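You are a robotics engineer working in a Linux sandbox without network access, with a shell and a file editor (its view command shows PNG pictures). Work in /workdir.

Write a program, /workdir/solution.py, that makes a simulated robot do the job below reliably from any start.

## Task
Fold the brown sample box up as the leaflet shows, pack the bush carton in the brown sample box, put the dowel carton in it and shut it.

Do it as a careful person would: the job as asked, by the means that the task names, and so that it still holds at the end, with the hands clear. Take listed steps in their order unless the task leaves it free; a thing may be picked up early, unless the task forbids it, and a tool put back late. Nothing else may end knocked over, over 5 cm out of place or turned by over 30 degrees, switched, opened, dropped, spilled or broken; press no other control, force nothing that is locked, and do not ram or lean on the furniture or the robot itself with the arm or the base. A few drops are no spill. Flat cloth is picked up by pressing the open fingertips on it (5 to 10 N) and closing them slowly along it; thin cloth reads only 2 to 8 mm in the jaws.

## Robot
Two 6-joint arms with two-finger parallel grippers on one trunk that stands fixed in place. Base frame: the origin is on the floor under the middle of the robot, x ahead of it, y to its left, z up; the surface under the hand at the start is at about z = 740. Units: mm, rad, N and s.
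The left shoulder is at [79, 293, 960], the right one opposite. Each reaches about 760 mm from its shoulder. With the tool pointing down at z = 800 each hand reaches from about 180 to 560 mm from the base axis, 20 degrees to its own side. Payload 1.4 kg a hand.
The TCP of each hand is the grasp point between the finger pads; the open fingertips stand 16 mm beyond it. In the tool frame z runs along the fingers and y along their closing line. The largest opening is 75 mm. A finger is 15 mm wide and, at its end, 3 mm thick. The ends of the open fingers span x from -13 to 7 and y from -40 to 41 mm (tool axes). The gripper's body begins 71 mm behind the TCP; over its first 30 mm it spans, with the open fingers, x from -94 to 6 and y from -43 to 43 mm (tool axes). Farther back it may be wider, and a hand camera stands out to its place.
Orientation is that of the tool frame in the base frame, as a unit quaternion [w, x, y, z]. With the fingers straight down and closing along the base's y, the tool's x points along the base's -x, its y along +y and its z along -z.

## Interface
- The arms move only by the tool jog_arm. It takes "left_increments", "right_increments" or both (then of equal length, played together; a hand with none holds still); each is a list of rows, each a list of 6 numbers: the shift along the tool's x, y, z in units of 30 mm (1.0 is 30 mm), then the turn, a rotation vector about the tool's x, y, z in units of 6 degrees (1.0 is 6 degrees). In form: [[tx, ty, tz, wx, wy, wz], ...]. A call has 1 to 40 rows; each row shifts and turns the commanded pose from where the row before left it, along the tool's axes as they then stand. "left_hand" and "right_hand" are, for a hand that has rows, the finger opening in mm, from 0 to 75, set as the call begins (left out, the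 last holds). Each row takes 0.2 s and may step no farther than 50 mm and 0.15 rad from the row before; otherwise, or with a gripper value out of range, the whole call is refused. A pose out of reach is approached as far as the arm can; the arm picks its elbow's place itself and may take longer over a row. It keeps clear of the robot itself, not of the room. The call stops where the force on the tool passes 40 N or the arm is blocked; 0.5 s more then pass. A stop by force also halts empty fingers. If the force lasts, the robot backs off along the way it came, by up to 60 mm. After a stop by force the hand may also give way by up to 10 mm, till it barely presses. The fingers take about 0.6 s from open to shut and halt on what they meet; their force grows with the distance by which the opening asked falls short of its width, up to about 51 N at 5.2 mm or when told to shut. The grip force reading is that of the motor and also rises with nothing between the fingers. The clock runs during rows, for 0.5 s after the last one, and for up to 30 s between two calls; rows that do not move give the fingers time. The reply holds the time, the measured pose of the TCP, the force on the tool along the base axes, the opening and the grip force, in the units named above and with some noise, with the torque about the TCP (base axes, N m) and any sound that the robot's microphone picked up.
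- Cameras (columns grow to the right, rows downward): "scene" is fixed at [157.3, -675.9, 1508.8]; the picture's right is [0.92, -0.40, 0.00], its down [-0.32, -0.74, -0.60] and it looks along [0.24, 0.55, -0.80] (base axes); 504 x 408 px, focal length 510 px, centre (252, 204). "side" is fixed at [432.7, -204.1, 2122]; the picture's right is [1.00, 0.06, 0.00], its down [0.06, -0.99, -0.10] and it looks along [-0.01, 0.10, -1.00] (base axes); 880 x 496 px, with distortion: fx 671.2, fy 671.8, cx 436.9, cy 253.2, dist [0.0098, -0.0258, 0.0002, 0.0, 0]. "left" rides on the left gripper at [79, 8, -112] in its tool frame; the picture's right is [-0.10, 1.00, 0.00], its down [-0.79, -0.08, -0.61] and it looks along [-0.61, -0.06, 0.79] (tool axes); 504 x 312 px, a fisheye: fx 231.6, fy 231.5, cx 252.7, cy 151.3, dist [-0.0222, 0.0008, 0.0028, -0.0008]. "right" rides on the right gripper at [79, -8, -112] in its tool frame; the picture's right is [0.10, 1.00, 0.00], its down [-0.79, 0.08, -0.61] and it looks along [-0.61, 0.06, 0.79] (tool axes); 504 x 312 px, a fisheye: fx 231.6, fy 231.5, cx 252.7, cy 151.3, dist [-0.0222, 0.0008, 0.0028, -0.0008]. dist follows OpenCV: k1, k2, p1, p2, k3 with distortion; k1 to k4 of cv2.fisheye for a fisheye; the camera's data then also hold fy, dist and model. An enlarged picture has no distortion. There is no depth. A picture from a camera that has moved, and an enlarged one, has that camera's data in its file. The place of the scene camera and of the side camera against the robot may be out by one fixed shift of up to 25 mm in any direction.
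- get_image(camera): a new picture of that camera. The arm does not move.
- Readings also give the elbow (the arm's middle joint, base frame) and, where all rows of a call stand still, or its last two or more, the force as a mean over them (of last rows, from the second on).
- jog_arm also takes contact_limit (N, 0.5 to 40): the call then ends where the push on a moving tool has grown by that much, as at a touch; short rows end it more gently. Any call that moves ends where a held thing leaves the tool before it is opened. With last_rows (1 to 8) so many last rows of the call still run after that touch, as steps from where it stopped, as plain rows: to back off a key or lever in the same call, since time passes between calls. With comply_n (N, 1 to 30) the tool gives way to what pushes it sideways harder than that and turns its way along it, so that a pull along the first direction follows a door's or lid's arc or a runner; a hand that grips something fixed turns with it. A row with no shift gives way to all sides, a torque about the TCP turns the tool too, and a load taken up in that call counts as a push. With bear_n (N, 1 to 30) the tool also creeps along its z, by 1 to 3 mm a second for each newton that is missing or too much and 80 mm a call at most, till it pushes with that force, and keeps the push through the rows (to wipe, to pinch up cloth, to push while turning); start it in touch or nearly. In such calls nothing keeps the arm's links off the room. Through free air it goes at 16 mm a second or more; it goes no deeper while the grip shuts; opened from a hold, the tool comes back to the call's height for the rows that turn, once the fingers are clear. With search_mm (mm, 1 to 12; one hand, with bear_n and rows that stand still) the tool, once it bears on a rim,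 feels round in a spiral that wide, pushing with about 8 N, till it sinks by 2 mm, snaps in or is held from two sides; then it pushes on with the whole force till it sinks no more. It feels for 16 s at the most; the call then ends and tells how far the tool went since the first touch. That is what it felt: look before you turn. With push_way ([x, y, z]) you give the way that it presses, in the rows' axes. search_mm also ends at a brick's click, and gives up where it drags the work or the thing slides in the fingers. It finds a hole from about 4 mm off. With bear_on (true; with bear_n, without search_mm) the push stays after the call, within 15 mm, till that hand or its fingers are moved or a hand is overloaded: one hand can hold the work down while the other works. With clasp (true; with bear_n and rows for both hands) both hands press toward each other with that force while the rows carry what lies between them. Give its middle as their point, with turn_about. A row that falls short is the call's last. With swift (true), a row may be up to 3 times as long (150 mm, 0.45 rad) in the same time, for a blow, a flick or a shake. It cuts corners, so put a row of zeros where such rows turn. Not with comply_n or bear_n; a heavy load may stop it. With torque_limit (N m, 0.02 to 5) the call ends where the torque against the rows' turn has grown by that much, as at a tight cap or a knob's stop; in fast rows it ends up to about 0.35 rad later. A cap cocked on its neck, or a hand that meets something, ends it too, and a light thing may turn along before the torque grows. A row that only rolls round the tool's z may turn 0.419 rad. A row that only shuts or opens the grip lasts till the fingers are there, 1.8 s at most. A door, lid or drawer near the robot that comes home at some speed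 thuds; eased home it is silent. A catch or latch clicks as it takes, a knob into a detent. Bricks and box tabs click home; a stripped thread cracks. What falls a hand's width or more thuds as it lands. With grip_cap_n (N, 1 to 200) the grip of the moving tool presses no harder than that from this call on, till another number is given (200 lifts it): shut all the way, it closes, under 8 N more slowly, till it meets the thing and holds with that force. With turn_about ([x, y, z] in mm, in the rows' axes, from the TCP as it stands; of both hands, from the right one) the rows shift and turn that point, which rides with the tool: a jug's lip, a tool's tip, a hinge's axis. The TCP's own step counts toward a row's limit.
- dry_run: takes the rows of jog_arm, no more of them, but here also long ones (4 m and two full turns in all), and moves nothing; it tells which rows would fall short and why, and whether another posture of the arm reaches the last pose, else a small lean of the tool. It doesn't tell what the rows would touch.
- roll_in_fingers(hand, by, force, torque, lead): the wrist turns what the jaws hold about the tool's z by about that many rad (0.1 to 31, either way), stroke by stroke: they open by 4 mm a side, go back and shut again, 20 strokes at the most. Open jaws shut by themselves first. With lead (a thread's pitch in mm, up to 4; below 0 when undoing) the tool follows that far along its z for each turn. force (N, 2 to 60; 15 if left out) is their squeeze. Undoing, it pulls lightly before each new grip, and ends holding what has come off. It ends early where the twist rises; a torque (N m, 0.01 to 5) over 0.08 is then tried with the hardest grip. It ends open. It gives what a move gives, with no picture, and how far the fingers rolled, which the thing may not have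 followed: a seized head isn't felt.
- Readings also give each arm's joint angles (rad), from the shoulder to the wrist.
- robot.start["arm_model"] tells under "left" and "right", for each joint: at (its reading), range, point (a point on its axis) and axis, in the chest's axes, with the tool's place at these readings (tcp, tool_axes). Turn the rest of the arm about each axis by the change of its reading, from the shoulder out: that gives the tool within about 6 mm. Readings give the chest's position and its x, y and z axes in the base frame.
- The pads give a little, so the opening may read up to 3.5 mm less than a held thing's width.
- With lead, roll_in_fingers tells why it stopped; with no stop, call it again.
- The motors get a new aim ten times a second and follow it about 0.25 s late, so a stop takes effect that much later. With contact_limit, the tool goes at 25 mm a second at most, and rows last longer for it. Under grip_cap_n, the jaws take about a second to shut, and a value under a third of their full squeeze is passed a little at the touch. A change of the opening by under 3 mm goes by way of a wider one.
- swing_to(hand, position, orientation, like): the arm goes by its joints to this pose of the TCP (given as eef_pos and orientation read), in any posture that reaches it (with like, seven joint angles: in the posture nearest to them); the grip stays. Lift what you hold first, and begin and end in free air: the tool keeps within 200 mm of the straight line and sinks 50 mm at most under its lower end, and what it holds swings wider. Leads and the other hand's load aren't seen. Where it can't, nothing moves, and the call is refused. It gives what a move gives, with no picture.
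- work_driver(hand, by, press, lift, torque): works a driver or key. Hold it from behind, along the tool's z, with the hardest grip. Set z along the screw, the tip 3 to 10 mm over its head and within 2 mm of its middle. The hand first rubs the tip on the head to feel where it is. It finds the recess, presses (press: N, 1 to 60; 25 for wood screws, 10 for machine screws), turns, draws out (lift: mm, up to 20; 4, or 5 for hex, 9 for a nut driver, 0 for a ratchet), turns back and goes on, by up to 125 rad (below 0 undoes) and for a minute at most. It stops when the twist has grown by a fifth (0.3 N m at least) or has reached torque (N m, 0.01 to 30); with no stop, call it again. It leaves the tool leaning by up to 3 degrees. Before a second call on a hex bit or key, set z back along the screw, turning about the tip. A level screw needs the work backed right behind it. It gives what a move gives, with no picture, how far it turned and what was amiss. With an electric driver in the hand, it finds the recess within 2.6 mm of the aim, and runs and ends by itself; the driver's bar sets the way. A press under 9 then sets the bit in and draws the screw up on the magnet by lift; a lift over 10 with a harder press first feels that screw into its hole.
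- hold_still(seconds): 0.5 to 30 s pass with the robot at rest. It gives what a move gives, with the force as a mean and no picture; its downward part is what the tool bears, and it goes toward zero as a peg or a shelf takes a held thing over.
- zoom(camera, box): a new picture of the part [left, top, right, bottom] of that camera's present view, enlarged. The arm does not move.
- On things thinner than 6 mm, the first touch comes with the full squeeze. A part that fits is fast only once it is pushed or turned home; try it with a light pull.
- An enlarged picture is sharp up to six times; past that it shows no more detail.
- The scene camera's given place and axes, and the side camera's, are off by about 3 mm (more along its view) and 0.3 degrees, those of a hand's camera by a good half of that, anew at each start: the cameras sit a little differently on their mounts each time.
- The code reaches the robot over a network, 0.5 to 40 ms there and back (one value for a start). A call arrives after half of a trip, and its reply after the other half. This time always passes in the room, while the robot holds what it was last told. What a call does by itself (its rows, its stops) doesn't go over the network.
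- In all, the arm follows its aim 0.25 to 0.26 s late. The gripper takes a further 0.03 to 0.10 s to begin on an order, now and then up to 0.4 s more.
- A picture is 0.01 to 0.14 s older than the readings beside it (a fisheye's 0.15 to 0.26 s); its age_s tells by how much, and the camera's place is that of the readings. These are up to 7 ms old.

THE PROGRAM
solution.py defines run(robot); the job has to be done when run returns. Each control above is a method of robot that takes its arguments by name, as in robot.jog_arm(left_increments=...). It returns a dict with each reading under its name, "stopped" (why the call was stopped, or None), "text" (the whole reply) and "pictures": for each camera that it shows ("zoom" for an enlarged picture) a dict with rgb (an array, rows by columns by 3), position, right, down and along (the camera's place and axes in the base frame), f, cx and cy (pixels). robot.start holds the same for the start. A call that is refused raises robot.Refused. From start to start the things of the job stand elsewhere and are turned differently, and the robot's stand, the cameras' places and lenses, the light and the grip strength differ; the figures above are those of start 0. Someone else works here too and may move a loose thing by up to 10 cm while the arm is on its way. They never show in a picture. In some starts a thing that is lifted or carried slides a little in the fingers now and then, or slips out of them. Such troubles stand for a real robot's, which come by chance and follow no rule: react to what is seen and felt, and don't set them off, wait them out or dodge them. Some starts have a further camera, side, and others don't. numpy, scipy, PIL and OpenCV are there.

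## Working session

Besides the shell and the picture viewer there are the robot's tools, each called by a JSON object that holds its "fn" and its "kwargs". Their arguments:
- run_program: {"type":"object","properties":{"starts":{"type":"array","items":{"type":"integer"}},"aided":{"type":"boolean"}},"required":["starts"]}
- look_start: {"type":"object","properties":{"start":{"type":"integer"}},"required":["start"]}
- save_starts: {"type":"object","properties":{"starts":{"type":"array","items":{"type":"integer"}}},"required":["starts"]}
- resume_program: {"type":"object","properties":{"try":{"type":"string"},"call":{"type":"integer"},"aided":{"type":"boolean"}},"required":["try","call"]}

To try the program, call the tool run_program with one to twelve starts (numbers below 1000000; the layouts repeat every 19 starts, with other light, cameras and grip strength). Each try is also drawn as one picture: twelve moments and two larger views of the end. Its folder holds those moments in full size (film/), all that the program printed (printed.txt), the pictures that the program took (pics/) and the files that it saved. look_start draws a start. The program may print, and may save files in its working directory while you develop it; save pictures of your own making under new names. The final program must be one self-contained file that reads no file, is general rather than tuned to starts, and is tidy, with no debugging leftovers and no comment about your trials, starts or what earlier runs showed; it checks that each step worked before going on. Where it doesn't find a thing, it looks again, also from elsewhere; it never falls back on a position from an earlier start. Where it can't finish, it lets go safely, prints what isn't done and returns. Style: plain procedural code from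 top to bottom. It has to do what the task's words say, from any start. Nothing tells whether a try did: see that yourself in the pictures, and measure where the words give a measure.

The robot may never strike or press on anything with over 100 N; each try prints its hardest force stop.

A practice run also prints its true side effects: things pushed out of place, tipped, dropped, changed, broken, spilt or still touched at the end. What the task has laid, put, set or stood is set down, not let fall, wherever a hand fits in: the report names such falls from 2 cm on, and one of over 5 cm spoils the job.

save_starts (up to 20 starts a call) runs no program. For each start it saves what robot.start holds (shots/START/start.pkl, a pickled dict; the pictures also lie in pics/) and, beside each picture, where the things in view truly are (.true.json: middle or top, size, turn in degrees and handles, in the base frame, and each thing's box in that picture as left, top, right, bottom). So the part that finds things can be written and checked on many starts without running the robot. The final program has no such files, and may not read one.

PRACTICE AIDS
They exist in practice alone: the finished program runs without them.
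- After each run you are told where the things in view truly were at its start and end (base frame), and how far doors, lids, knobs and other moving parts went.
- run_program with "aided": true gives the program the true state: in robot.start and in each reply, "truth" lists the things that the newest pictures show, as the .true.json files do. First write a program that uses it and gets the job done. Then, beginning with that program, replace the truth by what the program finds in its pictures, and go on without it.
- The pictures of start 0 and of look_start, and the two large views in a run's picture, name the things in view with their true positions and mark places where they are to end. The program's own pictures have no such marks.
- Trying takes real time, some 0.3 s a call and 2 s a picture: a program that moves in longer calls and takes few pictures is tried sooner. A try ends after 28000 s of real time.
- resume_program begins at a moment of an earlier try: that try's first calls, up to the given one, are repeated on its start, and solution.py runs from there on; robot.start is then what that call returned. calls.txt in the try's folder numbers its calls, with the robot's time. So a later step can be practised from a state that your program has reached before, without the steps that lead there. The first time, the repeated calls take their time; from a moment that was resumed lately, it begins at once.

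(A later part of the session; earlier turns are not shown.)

```bash
cd /workdir/dev; cat parts/a_base.py parts/b_vision.py
```

```text
"""Fold the brown sample box, pack the bush carton and the dowel carton in it, and shut it.

Lengths are in mm, forces in N, hinge and tool angles in degrees, joint angles in rad.
The box frame lies on the table under the middle of the base: +y toward the lid, +x toward the robot.
The steps are written for a lid that points to the robot's right. If it points to the left, readings
and orders are mirrored (S.side = -1), so that the hands swap their parts.
"""
import re
from itertools import accumulate
from types import SimpleNamespace

import cv2
import numpy as np
from scipy.optimize import least_squares
from scipy.spatial.transform import Rotation

S = SimpleNamespace()
TABLE = 740
HANDS = ('left', 'right')
OTHER = {'left': 'right', 'right': 'left'}
JOINTS = [0, 1, 3, 4, 5, 6]
STIFFNESS = np.array([80, 80, 80, 10, 10, 10.0])
TIP = (0, 0, 16)
FULL_GRIP = 200

# Spread of an arm's errors: joint zeros, place of its foot, sag, place and turn of its camera.
ARM_SPREAD = np.r_[[.015] * 3, [.045] * 3, [15] * 3, .0003, .001, .001, [.005] * 3, [1.5] * 3, [.003] * 3]

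CARTONS = {'bush': (85, 48, 17), 'dowel': (75, 46, 17)}
SIDE = np.array([(91.5, -73.8), (146.8, -73.8), (146.8, 73.8), (91.5, 73.8)])
EAR = np.array([(94.6, 73.3), (144.8, 73.3), (144.8, 112.5), (135, 133.2), (94.6, 133.2)])
WING = np.array([(87, 138.2), (93.5, 139.8), (100.5, 143.3), (109, 150), (117, 158.3), (126, 172.5),
                 (134.2, 189.5), (134.2, 249.6), (87, 268.3)])


def whole(half):
    """The outline whose half at +x is given."""
    return np.r_[half, np.array(half)[::-1] * (-1, 1)]


# The blank. name: (panel it hangs on, point on the crease, direction of the crease, outline)
PANELS = {
    'base': (None, (0, 0), (1, 0), whole([(91.5, -76.5), (91.5, 76.5)])),
    'near side': ('base', (91.5, 0), (0, -1), SIDE),
    'far side': ('base', (-91.5, 0), (0, 1), SIDE[::-1] * (-1, 1)),
    'near front ear': ('near side', (0, -73.3), (-1, 0), EAR[::-1] * (1, -1)),
    'far front ear': ('far side', (0, -73.3), (-1, 0), -EAR),
    'near back ear': ('near side', (0, 73.3), (1, 0), EAR),
    'far back ear': ('far side', (0, 73.3), (1, 0), EAR[::-1] * (-1, 1)),
    'front': ('base', (0, -76.5), (-1, 0), whole([(92.8, -132.2), (92.8, -76.5)])),
    'top': ('front', (0, -131.5), (-1, 0), whole([(88.7, -138.4), (88.7, -131.5)])),
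    'inner': ('top', (0, -138.4), (-1, 0), whole([(33, -192.1), (34.7, -195), (65.8, -195), (67.5, -192.1),
                                                  (86, -192.1), (88.6, -138.4)])),
    'back': ('base', (0, 76.5), (1, 0), whole([(91.5, 76.5), (91.5, 132.2)])),
    'lid': ('back', (0, 131.7), (1, 0), whole([(87.7, 131.7), (87.7, 275)])),
    'near wing': ('lid', (87, 0), (0, -1), WING),
    'far wing': ('lid', (-87, 0), (0, 1), WING[::-1] * (-1, 1)),
    'flap': ('lid', (0, 274.8), (1, 0), whole([(82.3, 274.8), (70.3, 321.5)])),
}


# ---------------------------------------------------------------- geometry

def pose(R=np.eye(3), p=(0, 0, 0)):
    T = np.eye(4)
    T[:3, :3], T[:3, 3] = R, p
    return T


def rot(vector):
    return cv2.Rodrigues(np.asarray(vector, float))[0]


def spin(x=0, y=0, z=0):
    return rot(np.radians([x, y, z]))


def rotvec(R):
    v = np.array([R[2, 1] - R[1, 2], R[0, 2] - R[2, 0], R[1, 0] - R[0, 1]]) / 2
    sine = np.linalg.norm(v)
    return v * np.arctan2(sine, (R[0, 0] + R[1, 1] + R[2, 2] - 1) / 2) / max(sine, 1e-12)


def inv(T):
    return pose(T[:3, :3].T, -T[:3, :3].T @ T[:3, 3])


def apply(T, points):
    return np.asarray(points, float) @ T[:3, :3].T + T[:3, 3]


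def difference(A, B):
    """Shift and turn from pose A to pose B, in the axes of A."""
    D = inv(A) @ B
    return np.r_[D[:3, 3], rotvec(D[:3, :3])]


def between(A, B, t):
    d = difference(A, B) * t
    return A @ pose(rot(d[3:]), d[:3])


def raised(T, height):
    return pose(p=(0, 0, height)) @ T


def on_table(x, y, yaw):
    return pose(spin(z=yaw), (x, y, TABLE))


def place_of(T):
    return np.array([T[0, 3], T[1, 3], np.degrees(np.arctan2(T[1, 0], T[0, 0])) % 360])


def hinge(axis, point, degrees):
    R = rot(np.radians(degrees) * np.asarray(axis))
    return pose(R, point - R @ point)


def panel_frames(angles):
    frames = {None: np.eye(4)}
    for name, (parent, point, axis, _) in PANELS.items():
        frames[name] = frames[parent]
        if angles.get(name):
            frames[name] = frames[parent] @ hinge((*axis, 0), (*point, 1.5), angles[name])
    return frames


def facing(azimuth, pitch=0, roll=0):
    """Fingers down and the camera toward this azimuth; with pitch > 0 the fingertips lead that way."""
    return spin(z=azimuth) @ spin(y=-pitch) @ spin(x=roll) @ np.diag([1, -1, -1])


def at(R, point, tip=TIP):
    """The tool pose that brings this point of the tool to that place."""
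    return pose(R, point - R @ tip)


def push(T, force=(0, 0, 0), tip=TIP):
    """A waypoint: a tool pose, and the force (base axes) to exert at a point of the tool."""
    return T, np.r_[force, np.cross(T[:3, :3] @ tip, force) / 1000]


# ---------------------------------------------------------------- the arms

def real(hand):
    return hand if S.side > 0 else OTHER[hand]


def mirrored(T):
    M = np.diag([1, S.side, 1, 1])
    return M @ T @ M


def reading(hand, name):
    return S.reply[f'{real(hand)}_{name}']


def read_pose(hand):
    R = Rotation.from_quat(np.roll(reading(hand, 'orientation'), -1)).as_matrix()
    return mirrored(pose(R, reading(hand, 'eef_pos')))


def load_arms(side):
    S.side = side
    S.arm, S.error, S.command, S.goal, S.joints, S.bias, S.settled = ({} for _ in range(7))
    for hand in HANDS:
        model = S.start['arm_model'][real(hand)]
        chest = np.array(S.start['chest position'])
        points = (np.array(model['point'])[JOINTS] + chest) * (1, side, 1)
        axes = np.array(model['axis'])[JOINTS] * (side, 1, side)
        axes /= np.linalg.norm(axes, axis=1, keepdims=True)
        twists = np.zeros((6, 4, 4))
        twists[:, :3, :3] = np.cross(np.eye(3), axes[:, None])
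        twists[:, :3, 3] = np.cross(points, axes)
        u, _, vt = np.linalg.svd(np.array(model['tool_axes']).T)
        low, high = np.array(model['range'])[JOINTS].T
        S.arm[hand] = SimpleNamespace(at=np.array(model['at'])[JOINTS], low=low, high=high, points=points,
                                      axes=axes, twists=twists, tool=mirrored(pose(u @ vt, model['tcp'] + chest)))
        S.error[hand] = np.zeros(21)
        restart(hand)


def forward(hand, q):
    """Tool pose, points on the joint axes, and the axes, by the robot's own model."""
    arm = S.arm[hand]
    d = (q - arm.at)[:, None, None]
    steps = np.eye(4) + np.sin(d) * arm.twists + (1 - np.cos(d)) * (arm.twists @ arm.twists)
    F = np.array(list(accumulate(steps, np.matmul)))
    R = F[:, :3, :3]
    return F[-1] @ arm.tool, (R @ arm.points[..., None])[..., 0] + F[:, :3, 3], (R @ arm.axes[..., None])[..., 0]


def jacobian(T, points, axes):
    return np.c_[np.cross(axes, T[:3, 3] - points), axes].T


def inverse(hand, goal, q):
    arm = S.arm[hand]
    weight = np.array([1, 1, 1, 200, 200, 200])
    for _ in range(40):
        T, points, axes = forward(hand, q)
        miss = weight * np.r_[goal[:3, 3] - T[:3, 3], rotvec(goal[:3, :3] @ T[:3, :3].T)]
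        if np.linalg.norm(miss) < 0.05:
            break
        J = weight[:, None] * jacobian(T, points, axes)
        d = np.linalg.solve(J.T @ J + 25 * np.eye(6), J.T @ miss)
        q = q + d * min(1, 0.5 / abs(d).max())
        q[[2, 4]] = np.clip(q, arm.low, arm.high)[[2, 4]]
        q[5] = (q[5] + np.pi) % (2 * np.pi) - np.pi
    return q, np.linalg.norm(miss)


def gravity(hand, q):
    """The torque that the arm's own weight puts on each joint."""
    T, points, axes = forward(hand, q)
    centres = np.r_[(points[1:5] + points[2:]) / 2, [apply(T, (-40, 0, -90))]]
    weights = np.triu(np.ones((6, 5)), -1) * (1.47, 0.98, 0.47, 0.4, 0.55) * 9.81
    lever = weights @ centres - weights.sum(1, keepdims=True) * points
    return (lever[:, 0] * axes[:, 1] - lever[:, 1] * axes[:, 0]) / 1000


def true_pose(hand, q, error=None):
    """Where the tool really is at these joint readings."""
    e = S.error[hand] if error is None else error
    return pose(p=e[6:9]) @ forward(hand, q + e[:6] + e[9:15] * gravity(hand, q))[0]


def solve(hand, goal, q):
    """Joint readings at which the tool really is at the goal, and by how much it falls short."""
    e, arm = S.error[hand], S.arm[hand]
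    q, miss = inverse(hand, pose(p=-e[6:9]) @ goal, q + e[:6])
    q = q - e[:6] - e[9:15] * gravity(hand, q - e[:6])
    return q, miss + 200 * abs(q - np.clip(q, arm.low, arm.high)).sum()


def read_joints(hand):
    return inverse(hand, read_pose(hand), np.array(reading(hand, 'joint angles'))[JOINTS])[0]


def where(hand):
    return true_pose(hand, read_joints(hand))


def restart(hand):
    """Go on from the measured pose, as the robot does after a stop."""
    S.command[hand], S.joints[hand] = read_pose(hand), read_joints(hand)
    S.goal[hand], S.bias[hand], S.settled[hand] = push(where(hand)), np.zeros(6), 0


def settle(hand):
    """The robot's commanded pose is not told, but in free air the readings scatter round it."""
    S.settled[hand] += 1
    S.command[hand] = between(S.command[hand], read_pose(hand), max(1 / S.settled[hand], 0.15))


def give(hand, q, wrench):
    """How far beyond q the soft joints must be sent so that the tool exerts this wrench."""
    return jacobian(*forward(hand, q)).T @ (wrench / (1000, 1000, 1000, 1, 1, 1)) / STIFFNESS


def trim(hand, share=1.0):
    """Add what the joints still lack to the orders that follow."""
    S.bias[hand] = S.bias[hand] + share * (S.joints[hand] - read_joints(hand))


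def pieces(A, B, step, turn):
    d = difference(A, B)
    return int(np.ceil(max(1, np.linalg.norm(d[:3]) / step, np.degrees(np.linalg.norm(d[3:])) / turn)))


def waypoints(path):
    return [w if isinstance(w, tuple) else push(w) for w in (path if isinstance(path, list) else [path])]


def refined(hand, path, step, turn):
    (A, a), rows = S.goal[hand], []
    for B, b in waypoints(path):
        n = max(pieces(A, B, step, turn), int(np.ceil(np.linalg.norm((b - a)[:3]) / 2)))
        rows += [(between(A, B, t), a + (b - a) * t) for t in np.arange(1, n + 1) / n]
        A, a = B, b
    return rows


def plan_rows(ways, slack):
    """For each row: its waypoint's number, and each hand's increments, command and joints."""
    rows, command, joints = [], dict(S.command), dict(S.joints)
    for k, goals in enumerate(zip(*ways.values())):
        aims = {}
        for hand, (T, wrench) in zip(ways, goals):
            joints[hand], miss = solve(hand, T, joints[hand])
            if miss > slack:
                raise RuntimeError(f'the {real(hand)} hand cannot reach its goal')
            q = joints[hand] + give(hand, joints[hand], wrench) + S.bias[hand]
            aims[hand] = forward(hand, np.clip(q, S.arm[hand].low + 0.01, S.arm[hand].high - 0.01))[0]
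        for left in range(max(pieces(command[hand], aims[hand], 48, 8.4) for hand in ways), 0, -1):
            row = {}
            for hand in ways:
                T = between(command[hand], aims[hand], 1 / left)
                d = difference(mirrored(command[hand]), mirrored(T))
                row[hand] = (np.r_[d[:3] / 30, np.degrees(d[3:]) / 6].tolist(), T, joints[hand])
                command[hand] = T
            rows.append((k, row))
    return rows


def play(ways, options, slack):
    """Send the rows. Where the robot stops, return the waypoint's number and the reason."""
    rows = plan_rows(ways, slack)
    for first in range(0, len(rows), 40):
        part = rows[first:first + 40]
        orders = {f'{real(hand)}_increments': [row[hand][0] for _, row in part] for hand in ways}
        S.reply = S.robot.jog_arm(**orders, **options)
        k, row = part[-1]
        for hand in ways:
            (_, S.command[hand], S.joints[hand]), S.goal[hand] = row[hand], ways[hand][k]
        if S.reply['stopped']:
            number = re.search(r'row (\d+)', S.reply['stopped'])
            return part[min(int(number[1]), len(part)) - 1 if number else -1][0], S.reply['stopped']
        if 'out of reach' in S.reply['text']:
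            return k, 'a row fell short'
    return None


def take_stop(reason):
    """After a stop both arms go on from where they are. Card that slides in the fingers stops them harmlessly."""
    bias = dict(S.bias)
    for hand in HANDS:
        restart(hand)
    if 'left the tool' not in reason:
        raise RuntimeError(reason)
    S.bias = bias


def move(paths, grip=None, cap=None, step=25, turn=7, still=0, slack=3):
    """Move each hand through its waypoints; the fingers begin to move as the call begins."""
    ways = {hand: refined(hand, path, step, turn) for hand, path in paths.items()}
    options = {f'{real(hand)}_hand': float(np.clip(w, 0, 75)) for hand, w in (grip or {}).items()}
    if cap:
        options['grip_cap_n'] = cap
    for _ in range(4):
        n = max(map(len, ways.values())) + still
        ways = {hand: way + way[-1:] * (n - len(way)) for hand, way in ways.items()}
        stop = play(ways, options, slack)
        if not stop:
            return
        ways = {hand: ways[hand][stop[0]:] if hand in ways else [S.goal[hand]] for hand in HANDS}
        still = 0
        take_stop(stop[1])
    raise RuntimeError(stop[1])


def fingers(hand, width, cap=None):
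    """Open or shut the fingers with the arms at rest."""
    orders = {f'{real(hand)}_increments': [[0] * 6], f'{real(hand)}_hand': float(np.clip(width, 0, 75))}
    S.reply = S.robot.jog_arm(**orders, **({'grip_cap_n': cap} if cap else {}))
    if S.reply['stopped']:
        goals = dict(S.goal)
        take_stop(S.reply['stopped'])
        move(goals)


def wait(seconds):
    S.reply = S.robot.hold_still(seconds=seconds)


def travel(goals, grip=None, still=0):
    """Through free air by the joints, never under the straight line's height, with the grip cap lifted."""
    paths = {}
    for hand, goal in goals.items():
        q0, z0 = S.joints[hand], S.goal[hand][0][2, 3]
        q1 = solve(hand, goal, solve(hand, goal, q0)[0])[0]
        n = int(np.ceil(abs(q1 - q0).max() / 0.12))
        poses = [(true_pose(hand, q0 + (q1 - q0) * k / n), z0 + (goal[2, 3] - z0) * k / n) for k in range(1, n)]
        paths[hand] = [raised(T, max(0, z - T[2, 3])) for T, z in poses] + [goal]
    move(paths, grip, FULL_GRIP if grip else None, step=45, turn=8.2, still=still, slack=12)
    for hand in goals:
        settle(hand)


def homeward(hand, point):
    """The azimuth from this point to the hand's shoulder."""
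    d = S.arm[hand].points[0] - point
    return np.degrees(np.arctan2(d[1], d[0]))


def span(hand, point):
    return np.linalg.norm((S.arm[hand].points[0] - point)[:2])


def leaning(hand, point, lean, twist=0):
    """Fingertips on this point, the hand leaning toward its shoulder."""
    return at(facing(homeward(hand, point), -lean) @ spin(z=-twist), point)


def spheres(hand, q):
    """Centres and radii of spheres round the gripper's body, its camera and the arm."""
    T, points, _ = forward(hand, q)
    body = [(x, y, -86, 16) for x in (-79, -56, -32, -9) for y in (-28, 0, 28)]
    body += [(-45, 0, z, 32) for z in (-125, -145, -165)] + [(84, 0, -118, 22)]
    body = np.array(body + [(x, 0, -123, 10) for x in range(0, 70, 15)], float)
    links = np.r_[np.linspace(points[4], points[3], 4), np.linspace(points[3], points[2], 9)]
    return np.r_[apply(T, body[:, :3]), links], np.r_[body[:, 3], [42] * 4, [34] * 9]


def margin(hand, path, alone=False):
    """About how many mm there are to spare on these waypoints: to joint limits, robot, table and other hand."""
    arm, q, spare = S.arm[hand], S.joints[hand], []
    others, their_radii = spheres(OTHER[hand], S.joints[OTHER[hand]])
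    for T, wrench in waypoints(path):
        q, miss = solve(hand, T, solve(hand, T, q)[0])
        if miss > 1:
            return -100 - miss
        sent = q + give(hand, q, wrench)
        centres, radii = spheres(hand, sent)
        beside_trunk = abs(centres[:, 2] - 830) < 40 + radii
        spare += [200 * min(*(np.minimum(q, sent) - arm.low), *(arm.high - np.maximum(q, sent))) - 10,
                  np.min((centres[:, 0] - radii)[beside_trunk], initial=999) - 190]
        centres, radii = spheres(hand, q)
        spare.append((centres[:, 2] - radii).min() - TABLE + 5)
        if not alone:
            spare.append((np.linalg.norm(centres[:, None] - others, axis=2) - radii[:, None] - their_radii).min() - 28)
    return min(spare)


def choose(hand, path, options, enough=8, alone=False):
    """The first of the options whose path(*option) has enough margin, else the best; and that margin."""
    tried = []
    for option in options:
        tried.append((margin(hand, path(*option), alone), option))
        if tried[-1][0] >= enough:
            break
    return max(tried, key=lambda t: t[0])[::-1]
# ---------------------------------------------------------------- seeing

def snap(hand):
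    """A picture of the hand's camera. tint is 0 for grey and 0.5 for card; each carton's paint is 1 in its own map."""
    lens = S.robot.get_image(camera=real(hand))['pictures'][real(hand)]
    rgb = cv2.GaussianBlur(lens['rgb'].astype('f4'), (0, 0), 0.7) + 6
    hues, light = np.log(rgb) @ np.float32([[1, -0.6], [0, 1], [-1, -0.4]]), rgb.mean(-1)
    tint, yellow = cv2.split(hues - S.grey.setdefault(real(hand), np.median(hues[light > np.median(light)], 0)))
    bright = light > 0.5 * np.percentile(light, 85)
    paint = {'bush': -tint / 0.8, 'dowel': np.minimum(yellow / 0.28, tint)}
    card = ((abs(tint - 0.52) < 0.27) & (yellow < 0.08)).astype('f4') - (bright & (abs(tint + 0.05) < 0.25))
    u, _, vt = np.linalg.svd(np.array([lens['right'], lens['down'], lens['along']]).T)
    mount = inv(read_pose(hand)) @ np.diag([1, S.side, 1, 1]) @ pose(u @ vt, lens['position'])
    return SimpleNamespace(hand=hand, lens=lens, tint=tint, card=card, paint=paint, mount=mount,
                           joints=read_joints(hand))


def eye(view, error=None):
    e = S.error[view.hand] if error is None else error
    return true_pose(view.hand, view.joints, e) @ view.mount @ pose(rot(e[18:]), e[15:18])


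def pixels(view, points):
    """Where points, given in the camera's frame, lie in its fisheye picture."""
    lens = view.lens
    r = np.hypot(points[..., 0], points[..., 1]) + 1e-9
    t = np.arctan2(r, points[..., 2])
    scale = t * np.polyval([*lens['dist'][::-1], 1], np.minimum(t * t, 2.5)) / r
    return points[..., :2] * scale[..., None] * (lens['f'], lens['fy']) + (lens['cx'] - 0.5, lens['cy'] - 0.5)


def sample(image, places):
    return cv2.remap(image, places.astype('f4'), None, cv2.INTER_LINEAR)


def onto_table(camera, points):
    """Where the rays from the camera through these points meet the table."""
    c = camera[:3, 3]
    return c[:2] + (points[..., :2] - c[:2]) * (c[2] - TABLE) / np.maximum(c[2] - points[..., 2:], 5)


def plan_view(view, image, centre, size, cell):
    """The picture as it falls on a square of the table; rows run along y."""
    ticks = (np.arange(size) - size // 2) * cell
    x, y = np.meshgrid(centre[0] + ticks, centre[1] + ticks)
    return sample(image, pixels(view, apply(inv(eye(view)), np.stack([x, y, np.full(x.shape, TABLE)], -1))))


def rim(name):
    """Points along a panel's outline, in the middle of the card, and the outward direction at each."""
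    points, outward = [], []
    outline = PANELS[name][3]
    for a, b in zip(outline, np.roll(outline, -1, 0)):
        n = int(np.ceil(np.linalg.norm(b - a) / 5))
        points += [(*p, 1.5) for p in np.linspace(a, b, n, endpoint=False)]
        outward += [(0, 0, 0)] + [np.r_[b[1] - a[1], a[0] - b[0], 0] / np.linalg.norm(b - a)] * (n - 1)
    return np.array(points), np.array(outward)


RIMS = {name: rim(name) for name in PANELS}


def silhouette(project, angles, shape):
    """The box drawn with a function that takes points of the box frame to pixels."""
    mask = np.zeros(shape, 'f4')
    frames = panel_frames(angles)
    for name, (points, _) in RIMS.items():
        for face in project(apply(frames[name], points + [[(0, 0, -1.5)], [(0, 0, 1.5)]])):
            cv2.fillPoly(mask, [np.round(np.clip(face, -2000, 2000) * 8).astype('i4')], 1, shift=3)
    return mask


def drawn(view, M, angles):
    """The silhouette in the picture, M being the box's pose in the camera's frame."""
    return silhouette(lambda p: pixels(view, apply(M, p)), angles, view.card.shape)


def agreement(view, M, angles):
    """The share of the box's silhouette that is card in the picture, less the share that is not."""
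    inside = view.card[drawn(view, M, angles) > 0]
    return inside.sum() / (abs(inside).sum() + 200)


def search(view, place, angles, shift, turns):
    """The best match of the box's silhouette within this shift and these turns of a place."""
    cell, half, reach = 5, 75, int(shift / 5)
    seen = plan_view(view, view.card, place, 2 * (half + reach) + 1, cell)
    camera, found = eye(view), []
    for turn in turns:
        box = on_table(place[0], place[1], place[2] + turn)
        mask = silhouette(lambda p: (onto_table(camera, apply(box, p)) - place[:2]) / cell + half, angles,
                          (2 * half + 1,) * 2)
        scores = cv2.matchTemplate(seen, 2 * mask - cv2.dilate(mask, np.ones((11, 11))), cv2.TM_CCORR)
        _, score, _, spot = cv2.minMaxLoc(scores)
        found.append((score, *(place[:2] + (np.array(spot) - reach) * cell), place[2] + turn))
    return np.array(max(found)[1:])


def find_edges(view, M, angles, reach):
    """For each panel: points of its outline, where the picture shows them, and the edge's normal there."""
    mask, frames, edges = drawn(view, M, angles), panel_frames(angles), {}
    steps = np.arange(-reach - 3, reach + 3.01, 0.5)
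    for name, (points, outward) in RIMS.items():
        def place(p):
            return pixels(view, apply(M @ frames[name], p))
        middle = place(points)
        normal = (place(points + np.cross(outward, (0, 0, 1))) - middle)[:, ::-1] * (1, -1)
        normal *= np.sign(((place(points + outward) - middle) * normal).sum(1, keepdims=True))
        normal /= np.linalg.norm(normal, axis=1, keepdims=True) + 1e-9
        face = np.sign(((place(points + (0, 0, 1)) - middle) * normal).sum(1, keepdims=True))
        points = points + face * (0, 0, 1.5)
        line = place(points)[:, None] + normal[:, None] * steps[:, None]
        tint, card, model = (sample(image, line) for image in (view.tint, view.card, mask))
        drop = (tint[:, 3:-9] - tint[:, 9:-3]) * ((card[:, :-12] > 0.5) & (card[:, 12:] < -0.5))
        weight = (drop * np.exp(-(steps[6:-6] / reach) ** 2 / 2))
        weight = drop ** 2 * (abs(np.arange(drop.shape[1]) - weight.argmax(1)[:, None]) <= 2)
        offset = weight @ steps[6:-6] / (weight.sum(1) + 1e-9)
        free = (model[:, (steps >= 2) & (steps <= 5)].max(1) < 0.5) & outward.any(1)
        good = free & (drop.max(1) > 0.2) & (abs(offset) < reach - 0.5)
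        if good.any():
            edges[name] = points[good], (place(points) + normal * offset[:, None])[good], normal[good]
    return edges


def fit_edges(view, model, spread, reaches):
    """Fit the unknowns of model(x) -> (box in the camera's frame, angles) to the edges in the picture."""
    x = np.zeros(len(spread))
    for reach in reaches:
        edges = find_edges(view, *model(x * spread), reach)

        def misses(x):
            M, angles = model(x * spread)
            frames = panel_frames(angles)
            return np.concatenate([((pixels(view, apply(M @ frames[name], p)) - seen) * normal).sum(1)
                                   for name, (p, seen, normal) in edges.items()] + [x])
        fit = least_squares(misses, x, loss='soft_l1', f_scale=reach / 8, max_nfev=8)
        x = fit.x
    count = (abs(fit.fun[:-len(x)]) < 1).sum()
    covariance = np.linalg.inv(fit.jac.T @ fit.jac + np.eye(len(x))) * np.outer(spread, spread)
    return x * spread, covariance, count


def sighting(view, place):
    """The camera's pose in the flat blank's frame, its weights, and the number of edge points that fit."""
    rough = inv(on_table(*place)) @ eye(view)

    def model(x):
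        return inv(rough @ pose(rot(x[3:]), x[:3])), {}
    x, covariance, count = fit_edges(view, model, np.array([25, 25, 25, 0.07, 0.07, 0.07]), (16, 10, 6, 3, 3))
    covariance += np.diag([0.4] * 3 + [0.002] * 3) ** 2
    return inv(model(x)[0]), np.linalg.cholesky(np.linalg.inv(covariance)).T, count


def calibrate(sets):
    """Fit both arms' errors to sets of sightings, each set with the blank in one place. Returns the last place."""
    middle = {hand: solve(hand, pose(facing(180), (350, y, 800)), S.joints[hand])[0]
              for hand, y in zip(HANDS, (200, -200))}

    def unpack(x):
        return (dict(zip(HANDS, x[:42].reshape(2, 21) * ARM_SPREAD)),
                x[42:].reshape(-1, 3) * (10, 10, 2) + [place for place, _ in sets])

    def misses(x):
        errors, places = unpack(x)
        parts = [x[:42], x[42:] / 5]
        for hand, q in middle.items():
            parts.append((true_pose(hand, q, errors[hand]) - forward(hand, q)[0])[:3, 3] / (4, 6, 3))
        for place, (_, sightings) in zip(places, sets):
            parts += [weights @ difference(on_table(*place) @ camera, eye(view, errors[view.hand]))
                      for view, camera, weights in sightings]
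        return np.concatenate(parts)
    fit = least_squares(misses, np.zeros(42 + 3 * len(sets)), max_nfev=10)
    fit = least_squares(misses, fit.x, loss='soft_l1', f_scale=2, max_nfev=6)
    S.error, places = unpack(fit.x)
    for hand in HANDS:
        S.goal[hand] = push(true_pose(hand, S.joints[hand]))
    return places[-1]


def measure_box(view, place, unsure):
    """The box's place and hinge angles that fit this picture, or None."""
    camera, angles = eye(view), dict(S.angles)
    M = inv(camera) @ on_table(*place)
    for name in unsure:
        def score(a):
            return (drawn(view, M, {**angles, name: a}) * view.card).sum() - 3 * abs(a - S.angles[name])
        angles[name] = max([angles[name], *range(0, 112, 6)], key=score)
    names = [name for name in PANELS if angles[name] or name in unsure]
    spread = np.r_[[0.4] * 3, [0.003] * 3, 15, 15, 4, [8 if name in unsure else 1.5 for name in names]]

    def model(x):
        return (inv(camera @ pose(rot(x[3:6]), x[:3])) @ on_table(*place + x[6:9]),
                {**angles, **{name: angles[name] + d for name, d in zip(names, x[9:])}})
    x, _, count = fit_edges(view, model, spread, (10, 6, 3))
    if count >= 40 and agreement(view, *model(x)) > 0.85:
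        return place + x[6:9], model(x)[1]
    return None


def look(hand, *unsure):
    """Find the box from where the hand is. The angles of the panels named may be far from what is expected."""
    view = snap(hand)
    for shift, turns in ((25, (0, -3, 3)), (130, range(-36, 37, 4))):
        found = measure_box(view, search(view, S.place, S.angles, shift, turns), unsure)
        if found:
            S.place, S.angles = found
            return True
    return False


def find_carton(view, name, centre, radius, misfit):
    """The carton's place on the table within this radius of a point, or None. misfit is an angle of view."""
    cell, camera = radius / 120, eye(view)
    paint = plan_view(view, view.paint[name], centre, 241, cell)
    blobs = [cv2.morphologyEx(np.uint8(paint > level), cv2.MORPH_CLOSE, np.ones((5, 5))) for level in (0.36, 0.18)]
    corners = (np.indices((2, 2, 2)).reshape(3, -1).T - (0.5, 0.5, 0)) * CARTONS[name]
    turns = np.linspace(0, 2 * np.pi, 36, endpoint=False)
    directions = np.array([np.cos(turns), np.sin(turns)])
    found = []
    for contour in [c for blob in blobs for c in cv2.findContours(blob, cv2.RETR_EXTERNAL, cv2.CHAIN_APPROX_NONE)[0]]:
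        if 800 < cv2.contourArea(cv2.convexHull(contour)) * cell ** 2 < 12000:
            points = (contour[:, 0] - 120) * cell + centre[:2]
            extent = (points @ directions).max(0) + cell / 3

            def misses(place):
                return (onto_table(camera, apply(on_table(*place), corners)) @ directions).max(0) - extent
            for yaw in (0, 60, 120):
                fit = least_squares(misses, (*points.mean(0), yaw), loss='soft_l1', max_nfev=15)
                distance = np.linalg.norm((*fit.x[:2], TABLE) - camera[:3, 3])
                if fit.x[0] > 220:
                    found.append(((fit.fun.std() + abs(fit.fun.mean()) / 2) / distance, *fit.x))
    return np.array(min(found)[1:]) if found and min(found)[0] < misfit else None
```

```bash
cd /workdir/dev; cat parts/c_setup.py
```

```text
# ---------------------------------------------------------------- getting ready

# Views of the whole table, the left hand's mirrored for the right: x, y, z, turn, pitch, roll.
SURVEY = ((290, 200, 990, 0, 0, 0), (290, 200, 990, 0, -30, 0), (350, 170, 900, 45, -10, 20))
SURVEY_MORE = ((330, 330, 990, 0, -15, -10), (300, 150, 980, -30, 15, 0), (380, 200, 960, 25, -20, 0))
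# Views of the blank at its first station, for both hands alike: x, z, turn, pitch, roll.
CLOSE_VIEWS = ((300, 880, 0, -5, 0), (310, 830, 50, -15, 0), (350, 815, 45, 10, -22), (370, 810, 0, -35, 0),
               (350, 815, -50, 10, 22), (310, 830, -45, -15, -10))
# Places of the box (x, y, yaw) that keep the work within reach and clear of the robot and the leaflet.
FAR_SIDE_STATION = (335, -35, 180)
NEAR_SIDE_STATION = (392, -25, 175)
FRONT_STATION = (362, -25, 177)
NEAR_WING_STATION = (392, -25, 178)
LID_STATION = (375, -20, 177)
PARKING_Y = 250


def rest(*hands):
    """Out of the other hand's way."""
    travel({hand: pose(facing(180), (280, 330 if hand == 'left' else -380, 930)) for hand in hands})


def retreat():
    """Let go of the box and draw both hands back from the work. A carton stays in the fingers."""
    for hand in HANDS:
        restart(hand)
        T = S.goal[hand][0]
        back = T @ pose(p=(0, 0, -50))
        try:
            if T[2, 3] < TABLE + 150:
                if not holding(hand):
                    fingers(hand, max(reading(hand, 'width'), 60), FULL_GRIP)
                move({hand: [back, raised(back, 60)]}, slack=100)
        except RuntimeError as trouble:
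            print(f'could not draw back: {trouble}')
            restart(hand)


def attempt(action, *arguments):
    """Do something; if the robot stops or cannot reach, draw back and return False."""
    try:
        outcome = action(*arguments)
        return outcome is None or bool(outcome)
    except RuntimeError as trouble:
        print(f'{action.__name__}: {trouble}')
        retreat()
        return False


def survey(x, y, z, turn, pitch, roll):
    travel({hand: pose(facing(180 - s * turn, pitch, s * roll), (x, s * y, z)) for hand, s in zip(HANDS, (1, -1))},
           {hand: 75 for hand in HANDS}, still=1)
    return [snap(hand) for hand in HANDS]


def sightings(views, place):
    found = [(view, *sighting(view, search(view, place, {}, 70, (0, -6, 6)))) for view in views]
    return [(view, camera, weights) for view, camera, weights, count in found
            if count > 70 and agreement(view, inv(camera), {}) > 0.8]


def find_blank():
    """Find the flat blank, choose the hands' parts, and calibrate the arms on it for a first time."""
    for view_pose in SURVEY + SURVEY_MORE:
        found = []
        for view in survey(*view_pose):
            for yaw in (0, 180):
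                place = search(view, np.array([400, 0, yaw]), {}, 450, range(-90, 90, 5))
                found.append((sighting(view, place)[2], *place))
        count, x, y, yaw = max(found)
        if count > 150:
            break
    else:
        return False
    if np.cos(np.radians(yaw)) > 0:
        load_arms(-1)
        y, yaw = -y, 180 - yaw
    place = np.array([x, y, yaw % 360])
    views = [view for view_pose in SURVEY for view in survey(*view_pose)]
    S.sets = [(place, sightings(views, place))]
    S.place = calibrate(S.sets)
    S.cartons = {name: seen_from_afar(views, name) for name in CARTONS}
    return True


def seen_from_afar(views, name):
    for misfit in (0.015, 0.05):
        for view in views:
            place = find_carton(view, name, np.array([450, 100 * S.side]), 420, misfit)
            if place is not None:
                return place
    return None


def seek_carton(name):
    """Look for a carton all over the table."""
    for view_pose in SURVEY + SURVEY_MORE:
        S.cartons[name] = seen_from_afar(survey(*view_pose), name)
        if S.cartons[name] is not None:
            return
    raise RuntimeError(f'the {name} carton is not to be seen')


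def over_carton(place, way, height):
    azimuth, pitch = way
    return on_table(*place) @ at(facing(azimuth, pitch), (0, 0, height))


def way_to_carry(hand, places, pitches):
    """How to hold a carton so that the hand reaches all of these places, and the margin."""
    return choose(hand, lambda *way: [over_carton(place, way, z) for place in places for z in (3, 75)],
                  [(azimuth, pitch) for pitch in pitches for azimuth in (0, 180)], 3, alone=True)


def way_to_press(hand, points, force):
    """The lean and twist with which the fingertips can press on all of these points, and the margin."""
    return choose(hand, lambda *way: [w for p in points for w in (push(leaning(hand, p, *way), (0, 0, -force)),
                                                                 raised(leaning(hand, p, *way), 60))],
                  [(lean, twist) for lean in (15, 0, 30, -15, 40, 50, 60) for twist in (0, 75, -75)], alone=True)


def see_carton(hand, name, hover):
    """Look at the carton from this pose; if it is not there, look all over. True if it lay where expected."""
    expected = S.cartons[name]
    for T in (hover, hover @ pose(spin(y=12), (-20, 0, -50))):
        travel({hand: T}, {hand: 75}, still=1)
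        place = find_carton(snap(hand), name, expected, 170, 0.015)
        if place is not None:
            break
    else:
        seek_carton(name)
        return False
    place[2] += 180 * round((expected[2] - place[2]) / 180)
    S.cartons[name] = place
    return np.linalg.norm((place - expected)[:2]) < 25 and abs((place - expected)[2]) < 20


def slide(goals, ways, force, steps):
    """Press closed fingertips on things and slide them; goals(t) gives each hand's point for t from 0 to 1."""
    def tips(t):
        return {hand: leaning(hand, point, *ways[hand]) for hand, point in goals(t).items()}
    down = np.array([0, 0, -force])
    travel({hand: raised(T, 55) for hand, T in tips(0).items()}, {hand: 0 for hand in ways})
    move({hand: [raised(T, 6), push(T, down)] for hand, T in tips(0).items()}, step=12)
    landing = {hand: apply(where(hand), TIP) - point for hand, point in goals(0).items()}
    for times in (np.arange(1, steps + 1) / steps, (1, 1), (1, 1)):
        left = {hand: (point + landing[hand] - apply(where(hand), TIP)) * (1, 1, 0) for hand, point in goals(1).items()}
        if max(map(np.linalg.norm, left.values())) < 4:
            break
        move({hand: [push(tips(t)[hand], down + 0.4 * force * d / max(np.linalg.norm(d), 6)) for t in times]
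              for hand, d in left.items()}, step=50)
    move({hand: [push(T, down / 3), raised(T, 15), raised(T, 70)] for hand, T in tips(1).items()})


def draw_nearer(hand, name):
    """Slide a carton toward the hand's shoulder with the fingertips."""
    shoulder = S.arm[hand].points[0][:2]

    def goals(t):
        p = S.cartons[name][:2]
        return {hand: np.r_[p + t * (shoulder - p) * max(0.05, 1 - 420 / np.linalg.norm(shoulder - p)), TABLE + 16]}
    way, spare = way_to_press(hand, [goals(t)[hand] for t in (0, 1)], 5)
    if spare < -5:
        raise RuntimeError(f'the {name} carton is out of reach')
    if see_carton(hand, name, raised(leaning(hand, goals(0)[hand], *way), 60)):
        slide(goals, {hand: way}, 5, int(np.linalg.norm(goals(1)[hand] - goals(0)[hand]) / 14) + 2)
        S.cartons[name] = np.r_[goals(1)[hand][:2], S.cartons[name][2]]


def holding(hand):
    """Whether a carton that was taken up is still in the fingers."""
    if S.held[hand] and abs(reading(hand, 'width') - CARTONS[S.held[hand]][1] + 1) > 4:
        S.held[hand] = None
    return bool(S.held[hand])


def pick(hand, name, way, floor=0):
    """Take the carton up from where it lies. False if it had moved or is not in the fingers."""
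    if not see_carton(hand, name, over_carton(S.cartons[name], way, 75)):
        return False
    place, width = S.cartons[name], CARTONS[name][1]
    room = 16 if floor else 30
    move({hand: [over_carton(place, way, 65), over_carton(place, way, 30),
                 push(over_carton(place, way, floor + 2), (0, 0, -2))]}, {hand: width + room}, step=18)
    z = min(apply(where(hand), TIP)[2] - TABLE, floor + 6)
    move({hand: over_carton(place, way, z + 3)}, {hand: width - 9}, step=2, still=3)
    S.held[hand] = name
    if holding(hand):
        move({hand: over_carton(place, way, 85 if floor else 30)}, step=12)
    if not holding(hand):
        move({hand: over_carton(place, way, 85)}, {hand: width + room})
    return holding(hand)


def set_down(hand, name, place, way, floor=0):
    """Lower the held carton until it bears on what is under it, and let go."""
    low = over_carton(place, way, floor + 4)
    move({hand: [raised(low, 10), push(low, (0, 0, -2))]}, step=12)
    if apply(where(hand), TIP)[2] > TABLE + floor + 17:
        raise RuntimeError(f'the {name} carton does not go down')
    move({hand: raised(low, 1)}, {hand: CARTONS[name][1] + 14}, still=1)
    S.held[hand], S.cartons[name] = None, np.array(place, float)
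    move({hand: raised(low, 85)})


def parked(place):
    """Clear of the blank at all of its stations, and in the left hand's easy reach."""
    half = 43 * abs(np.sin(np.radians(place[2]))) + 24 * abs(np.cos(np.radians(place[2])))
    return place[1] - half > max(PARKING_Y, blank_top()) - 32 and place[0] > 280 and span('left', (*place[:2], 0)) < 450


def blank_top():
    """A carton at this y or beyond is clear of the blank as it now lies."""
    corners = np.concatenate([outline for *_, outline in PANELS.values()])
    return apply(on_table(*S.place), np.c_[corners, np.zeros(len(corners))])[:, 1].max() + 55


def move_carton(name):
    """One step toward the parking place. A carton on the right is first put where the left hand gets at it."""
    place, other = S.cartons[name], S.cartons['dowel' if name == 'bush' else 'bush']
    hand = 'left' if place[1] > -60 else 'right'
    slots = [(x, max(PARKING_Y, blank_top()), 0) for x in range(310, 490, 10)] if hand == 'left' else [(285, -15, 90)]
    slot = max(slots, key=lambda slot: min(np.linalg.norm(slot[:2] - other[:2]), 110))
    options = [(way_to_carry(hand, (place, goal), (0, -12, 12)), goal) for goal in (slot, np.add(slot, (0, 0, 180)))]
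    (way, spare), slot = max(options, key=lambda option: (min(option[0][1], 3), -abs(option[0][0][1])))
    if spare < 0:
        draw_nearer(hand, name)
    elif holding(hand) or pick(hand, name, way):
        travel({hand: over_carton(slot, way, 45)})
        if holding(hand):
            set_down(hand, name, slot, way)
        else:
            seek_carton(name)
    if hand == 'right':
        rest(hand)


def park_cartons():
    """Bring both cartons out of the blank's way, to where the left hand can pack them later."""
    for _ in range(14):
        for name in CARTONS:
            if S.cartons[name] is None and not attempt(seek_carton, name):
                return False
        waiting = [name for name, place in S.cartons.items() if not parked(place)]
        if not waiting:
            return True
        attempt(move_carton, min(waiting, key=lambda name: S.cartons[name][0]))
    return False


def drag(station):
    """Slide the blank toward a station with both hands, aiming beyond it since the fingertips creep on the card.
    Where one hand cannot get at it, the other brings it nearer first."""
    beyond = np.clip(0.3 * (station - S.place), (-15, -25, -4), (15, 25, 4))
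    start, goal = on_table(*S.place), on_table(*station + beyond)

    def best(hand, spots, end):
        options = [(*way_to_press(hand, [apply(box, spot) for box in (start, end)], 8), spot) for spot in spots]
        return max(options, key=lambda option: (min(option[1], 3), -max(abs(option[0][0]), 30)))
    plans = {'left': best('left', [(0, -115, 2), (0, -165, 2), (-55, -115, 2)], goal),
             'right': best('right', [(0, 230, 2), (0, 180, 2), (-55, 180, 2)], goal)}
    for hand, (way, spare, _) in plans.items():
        if spare < 0 or way[0] > 40:
            goal = on_table(station[0] + 20, station[1] - (80 if hand == 'left' else -10), S.place[2])
            plans = {OTHER[hand]: best(OTHER[hand], [(0, 50, 2), (0, 0, 2), (0, 100, 2)], goal)}
            rest(hand)
            break

    def goals(t):
        box = on_table(*S.place + t * (place_of(goal) - S.place))
        return {hand: apply(box, spot) for hand, (_, _, spot) in plans.items()}
    longest = max(np.linalg.norm(goals(1)[hand] - goals(0)[hand]) for hand in plans)
    slide(goals, {hand: plan[0] for hand, plan in plans.items()}, 8, int(longest / 13) + 2)
    S.place = place_of(goal)


def overlook(*unsure):
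    """Find the box from high above, with one hand or the other."""
    for hand, y, pitch in (('right', -70, -5), ('left', 120, -5), ('right', -200, -20), ('left', 30, -20)):
        rest(OTHER[hand])
        p = (np.clip(S.place[0] - 50, 270, 380), y, 950)
        travel({hand: pose(facing(homeward(hand, p), pitch), p)}, None if holding(hand) else {hand: 75}, still=1)
        if look(hand, *unsure):
            return
    raise RuntimeError('the box is not to be seen')


def crease_frame(name):
    """On a crease, with x across it toward the panel's edge and z up."""
    parent, point, (ax, ay), _ = PANELS[name]
    frame = pose(spin(z=np.degrees(np.arctan2(ax, -ay))), (*point, 0))
    return on_table(*S.place) @ panel_frames(S.angles)[parent] @ frame


def inner_tip(way, opening):
    lean, _, camera = way
    return np.array([5 if lean > 0 else -8 if lean < 0 else 0, -camera * opening / 2, 16])


def astride(crease, way, roll, opening, x, z, press=0, share=1):
    """Fingers closing across a crease and rolled inward, the inner tip at (x, z); share is its part of the press.
    A way is the tool's lean toward its camera, its place along the crease, and the side its camera is on."""
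    lean, along, camera = way
    tip = inner_tip(way, opening)
    T = crease @ at(spin(y=-roll) @ facing(90 * camera, -lean), (x, along, z), tip)
    return push(T, (0, 0, -press), tip * (1, share, 1))


def carry(station):
    """Pinch a standing side and slide the box to a station."""
    shift = on_table(*station) @ inv(on_table(*S.place))

    def pinch(name, way, z, moved=np.eye(4)):
        tilt = 90 - S.angles[name]
        return astride(moved @ crease_frame(name), way, -tilt, 0, 28 * np.tan(np.radians(tilt)), z)
    options = [(name, (lean, along, camera)) for lean in (0, 15, -15, 30, -30) for name in ('near side', 'far side')
               if S.angles[name] > 65 for along, camera in ((-25, 1), (-25, -1), (25, 1), (25, -1))]
    plans = {hand: choose(hand, lambda *option: [pinch(*option, z, moved) for moved in (np.eye(4), shift) for z in (30, 90)],
                          options, alone=True) for hand in ('right', 'left')}
    hand = max(plans, key=lambda hand: min(plans[hand][1], 5))
    option = plans[hand][0]
    rest(OTHER[hand])
    travel({hand: pinch(*option, 90)[0]}, {hand: 45})
    move({hand: pinch(*option, 30)}, step=18)
    fingers(hand, 0, 20)
    move({hand: pinch(*option, 30, shift)}, step=10, turn=2.5, still=1)
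    fingers(hand, 45, FULL_GRIP)
    move({hand: pinch(*option, 90, shift)})
    S.place = np.array(station, float)


def near_station(station, shift, turn):
    return np.linalg.norm((S.place - station)[:2]) < shift and abs(S.place[2] - station[2]) < turn


def bring_to(station, shift=12, turn=3):
    for _ in range(5):
        if near_station(station, shift, turn):
            return True
        attempt(carry if S.angles['far side'] > 65 else drag, station)
        attempt(overlook)
    return near_station(station, shift, turn)


def lay_out_blank():
    """Slide the blank in front of the robot, and calibrate the arms on it from close by."""
    if not (attempt(overlook) and bring_to(FAR_SIDE_STATION, 18, 5)):
        return False
    views = []
    for x, z, turn, pitch, roll in CLOSE_VIEWS:
        places = {'left': (x, 100, z), 'right': (x, -215, z)}
        travel({hand: pose(facing(homeward(hand, p) + turn, pitch, roll), p) for hand, p in places.items()},
               {hand: 75 for hand in HANDS}, still=1)
        views += [snap(hand) for hand in HANDS]
    found = sightings(views, S.place)
    if min(sum(view.hand == hand for view, *_ in found) for hand in HANDS) < 3:
        return False
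    S.place = calibrate(S.sets + [(S.place, found)])
    return True
```

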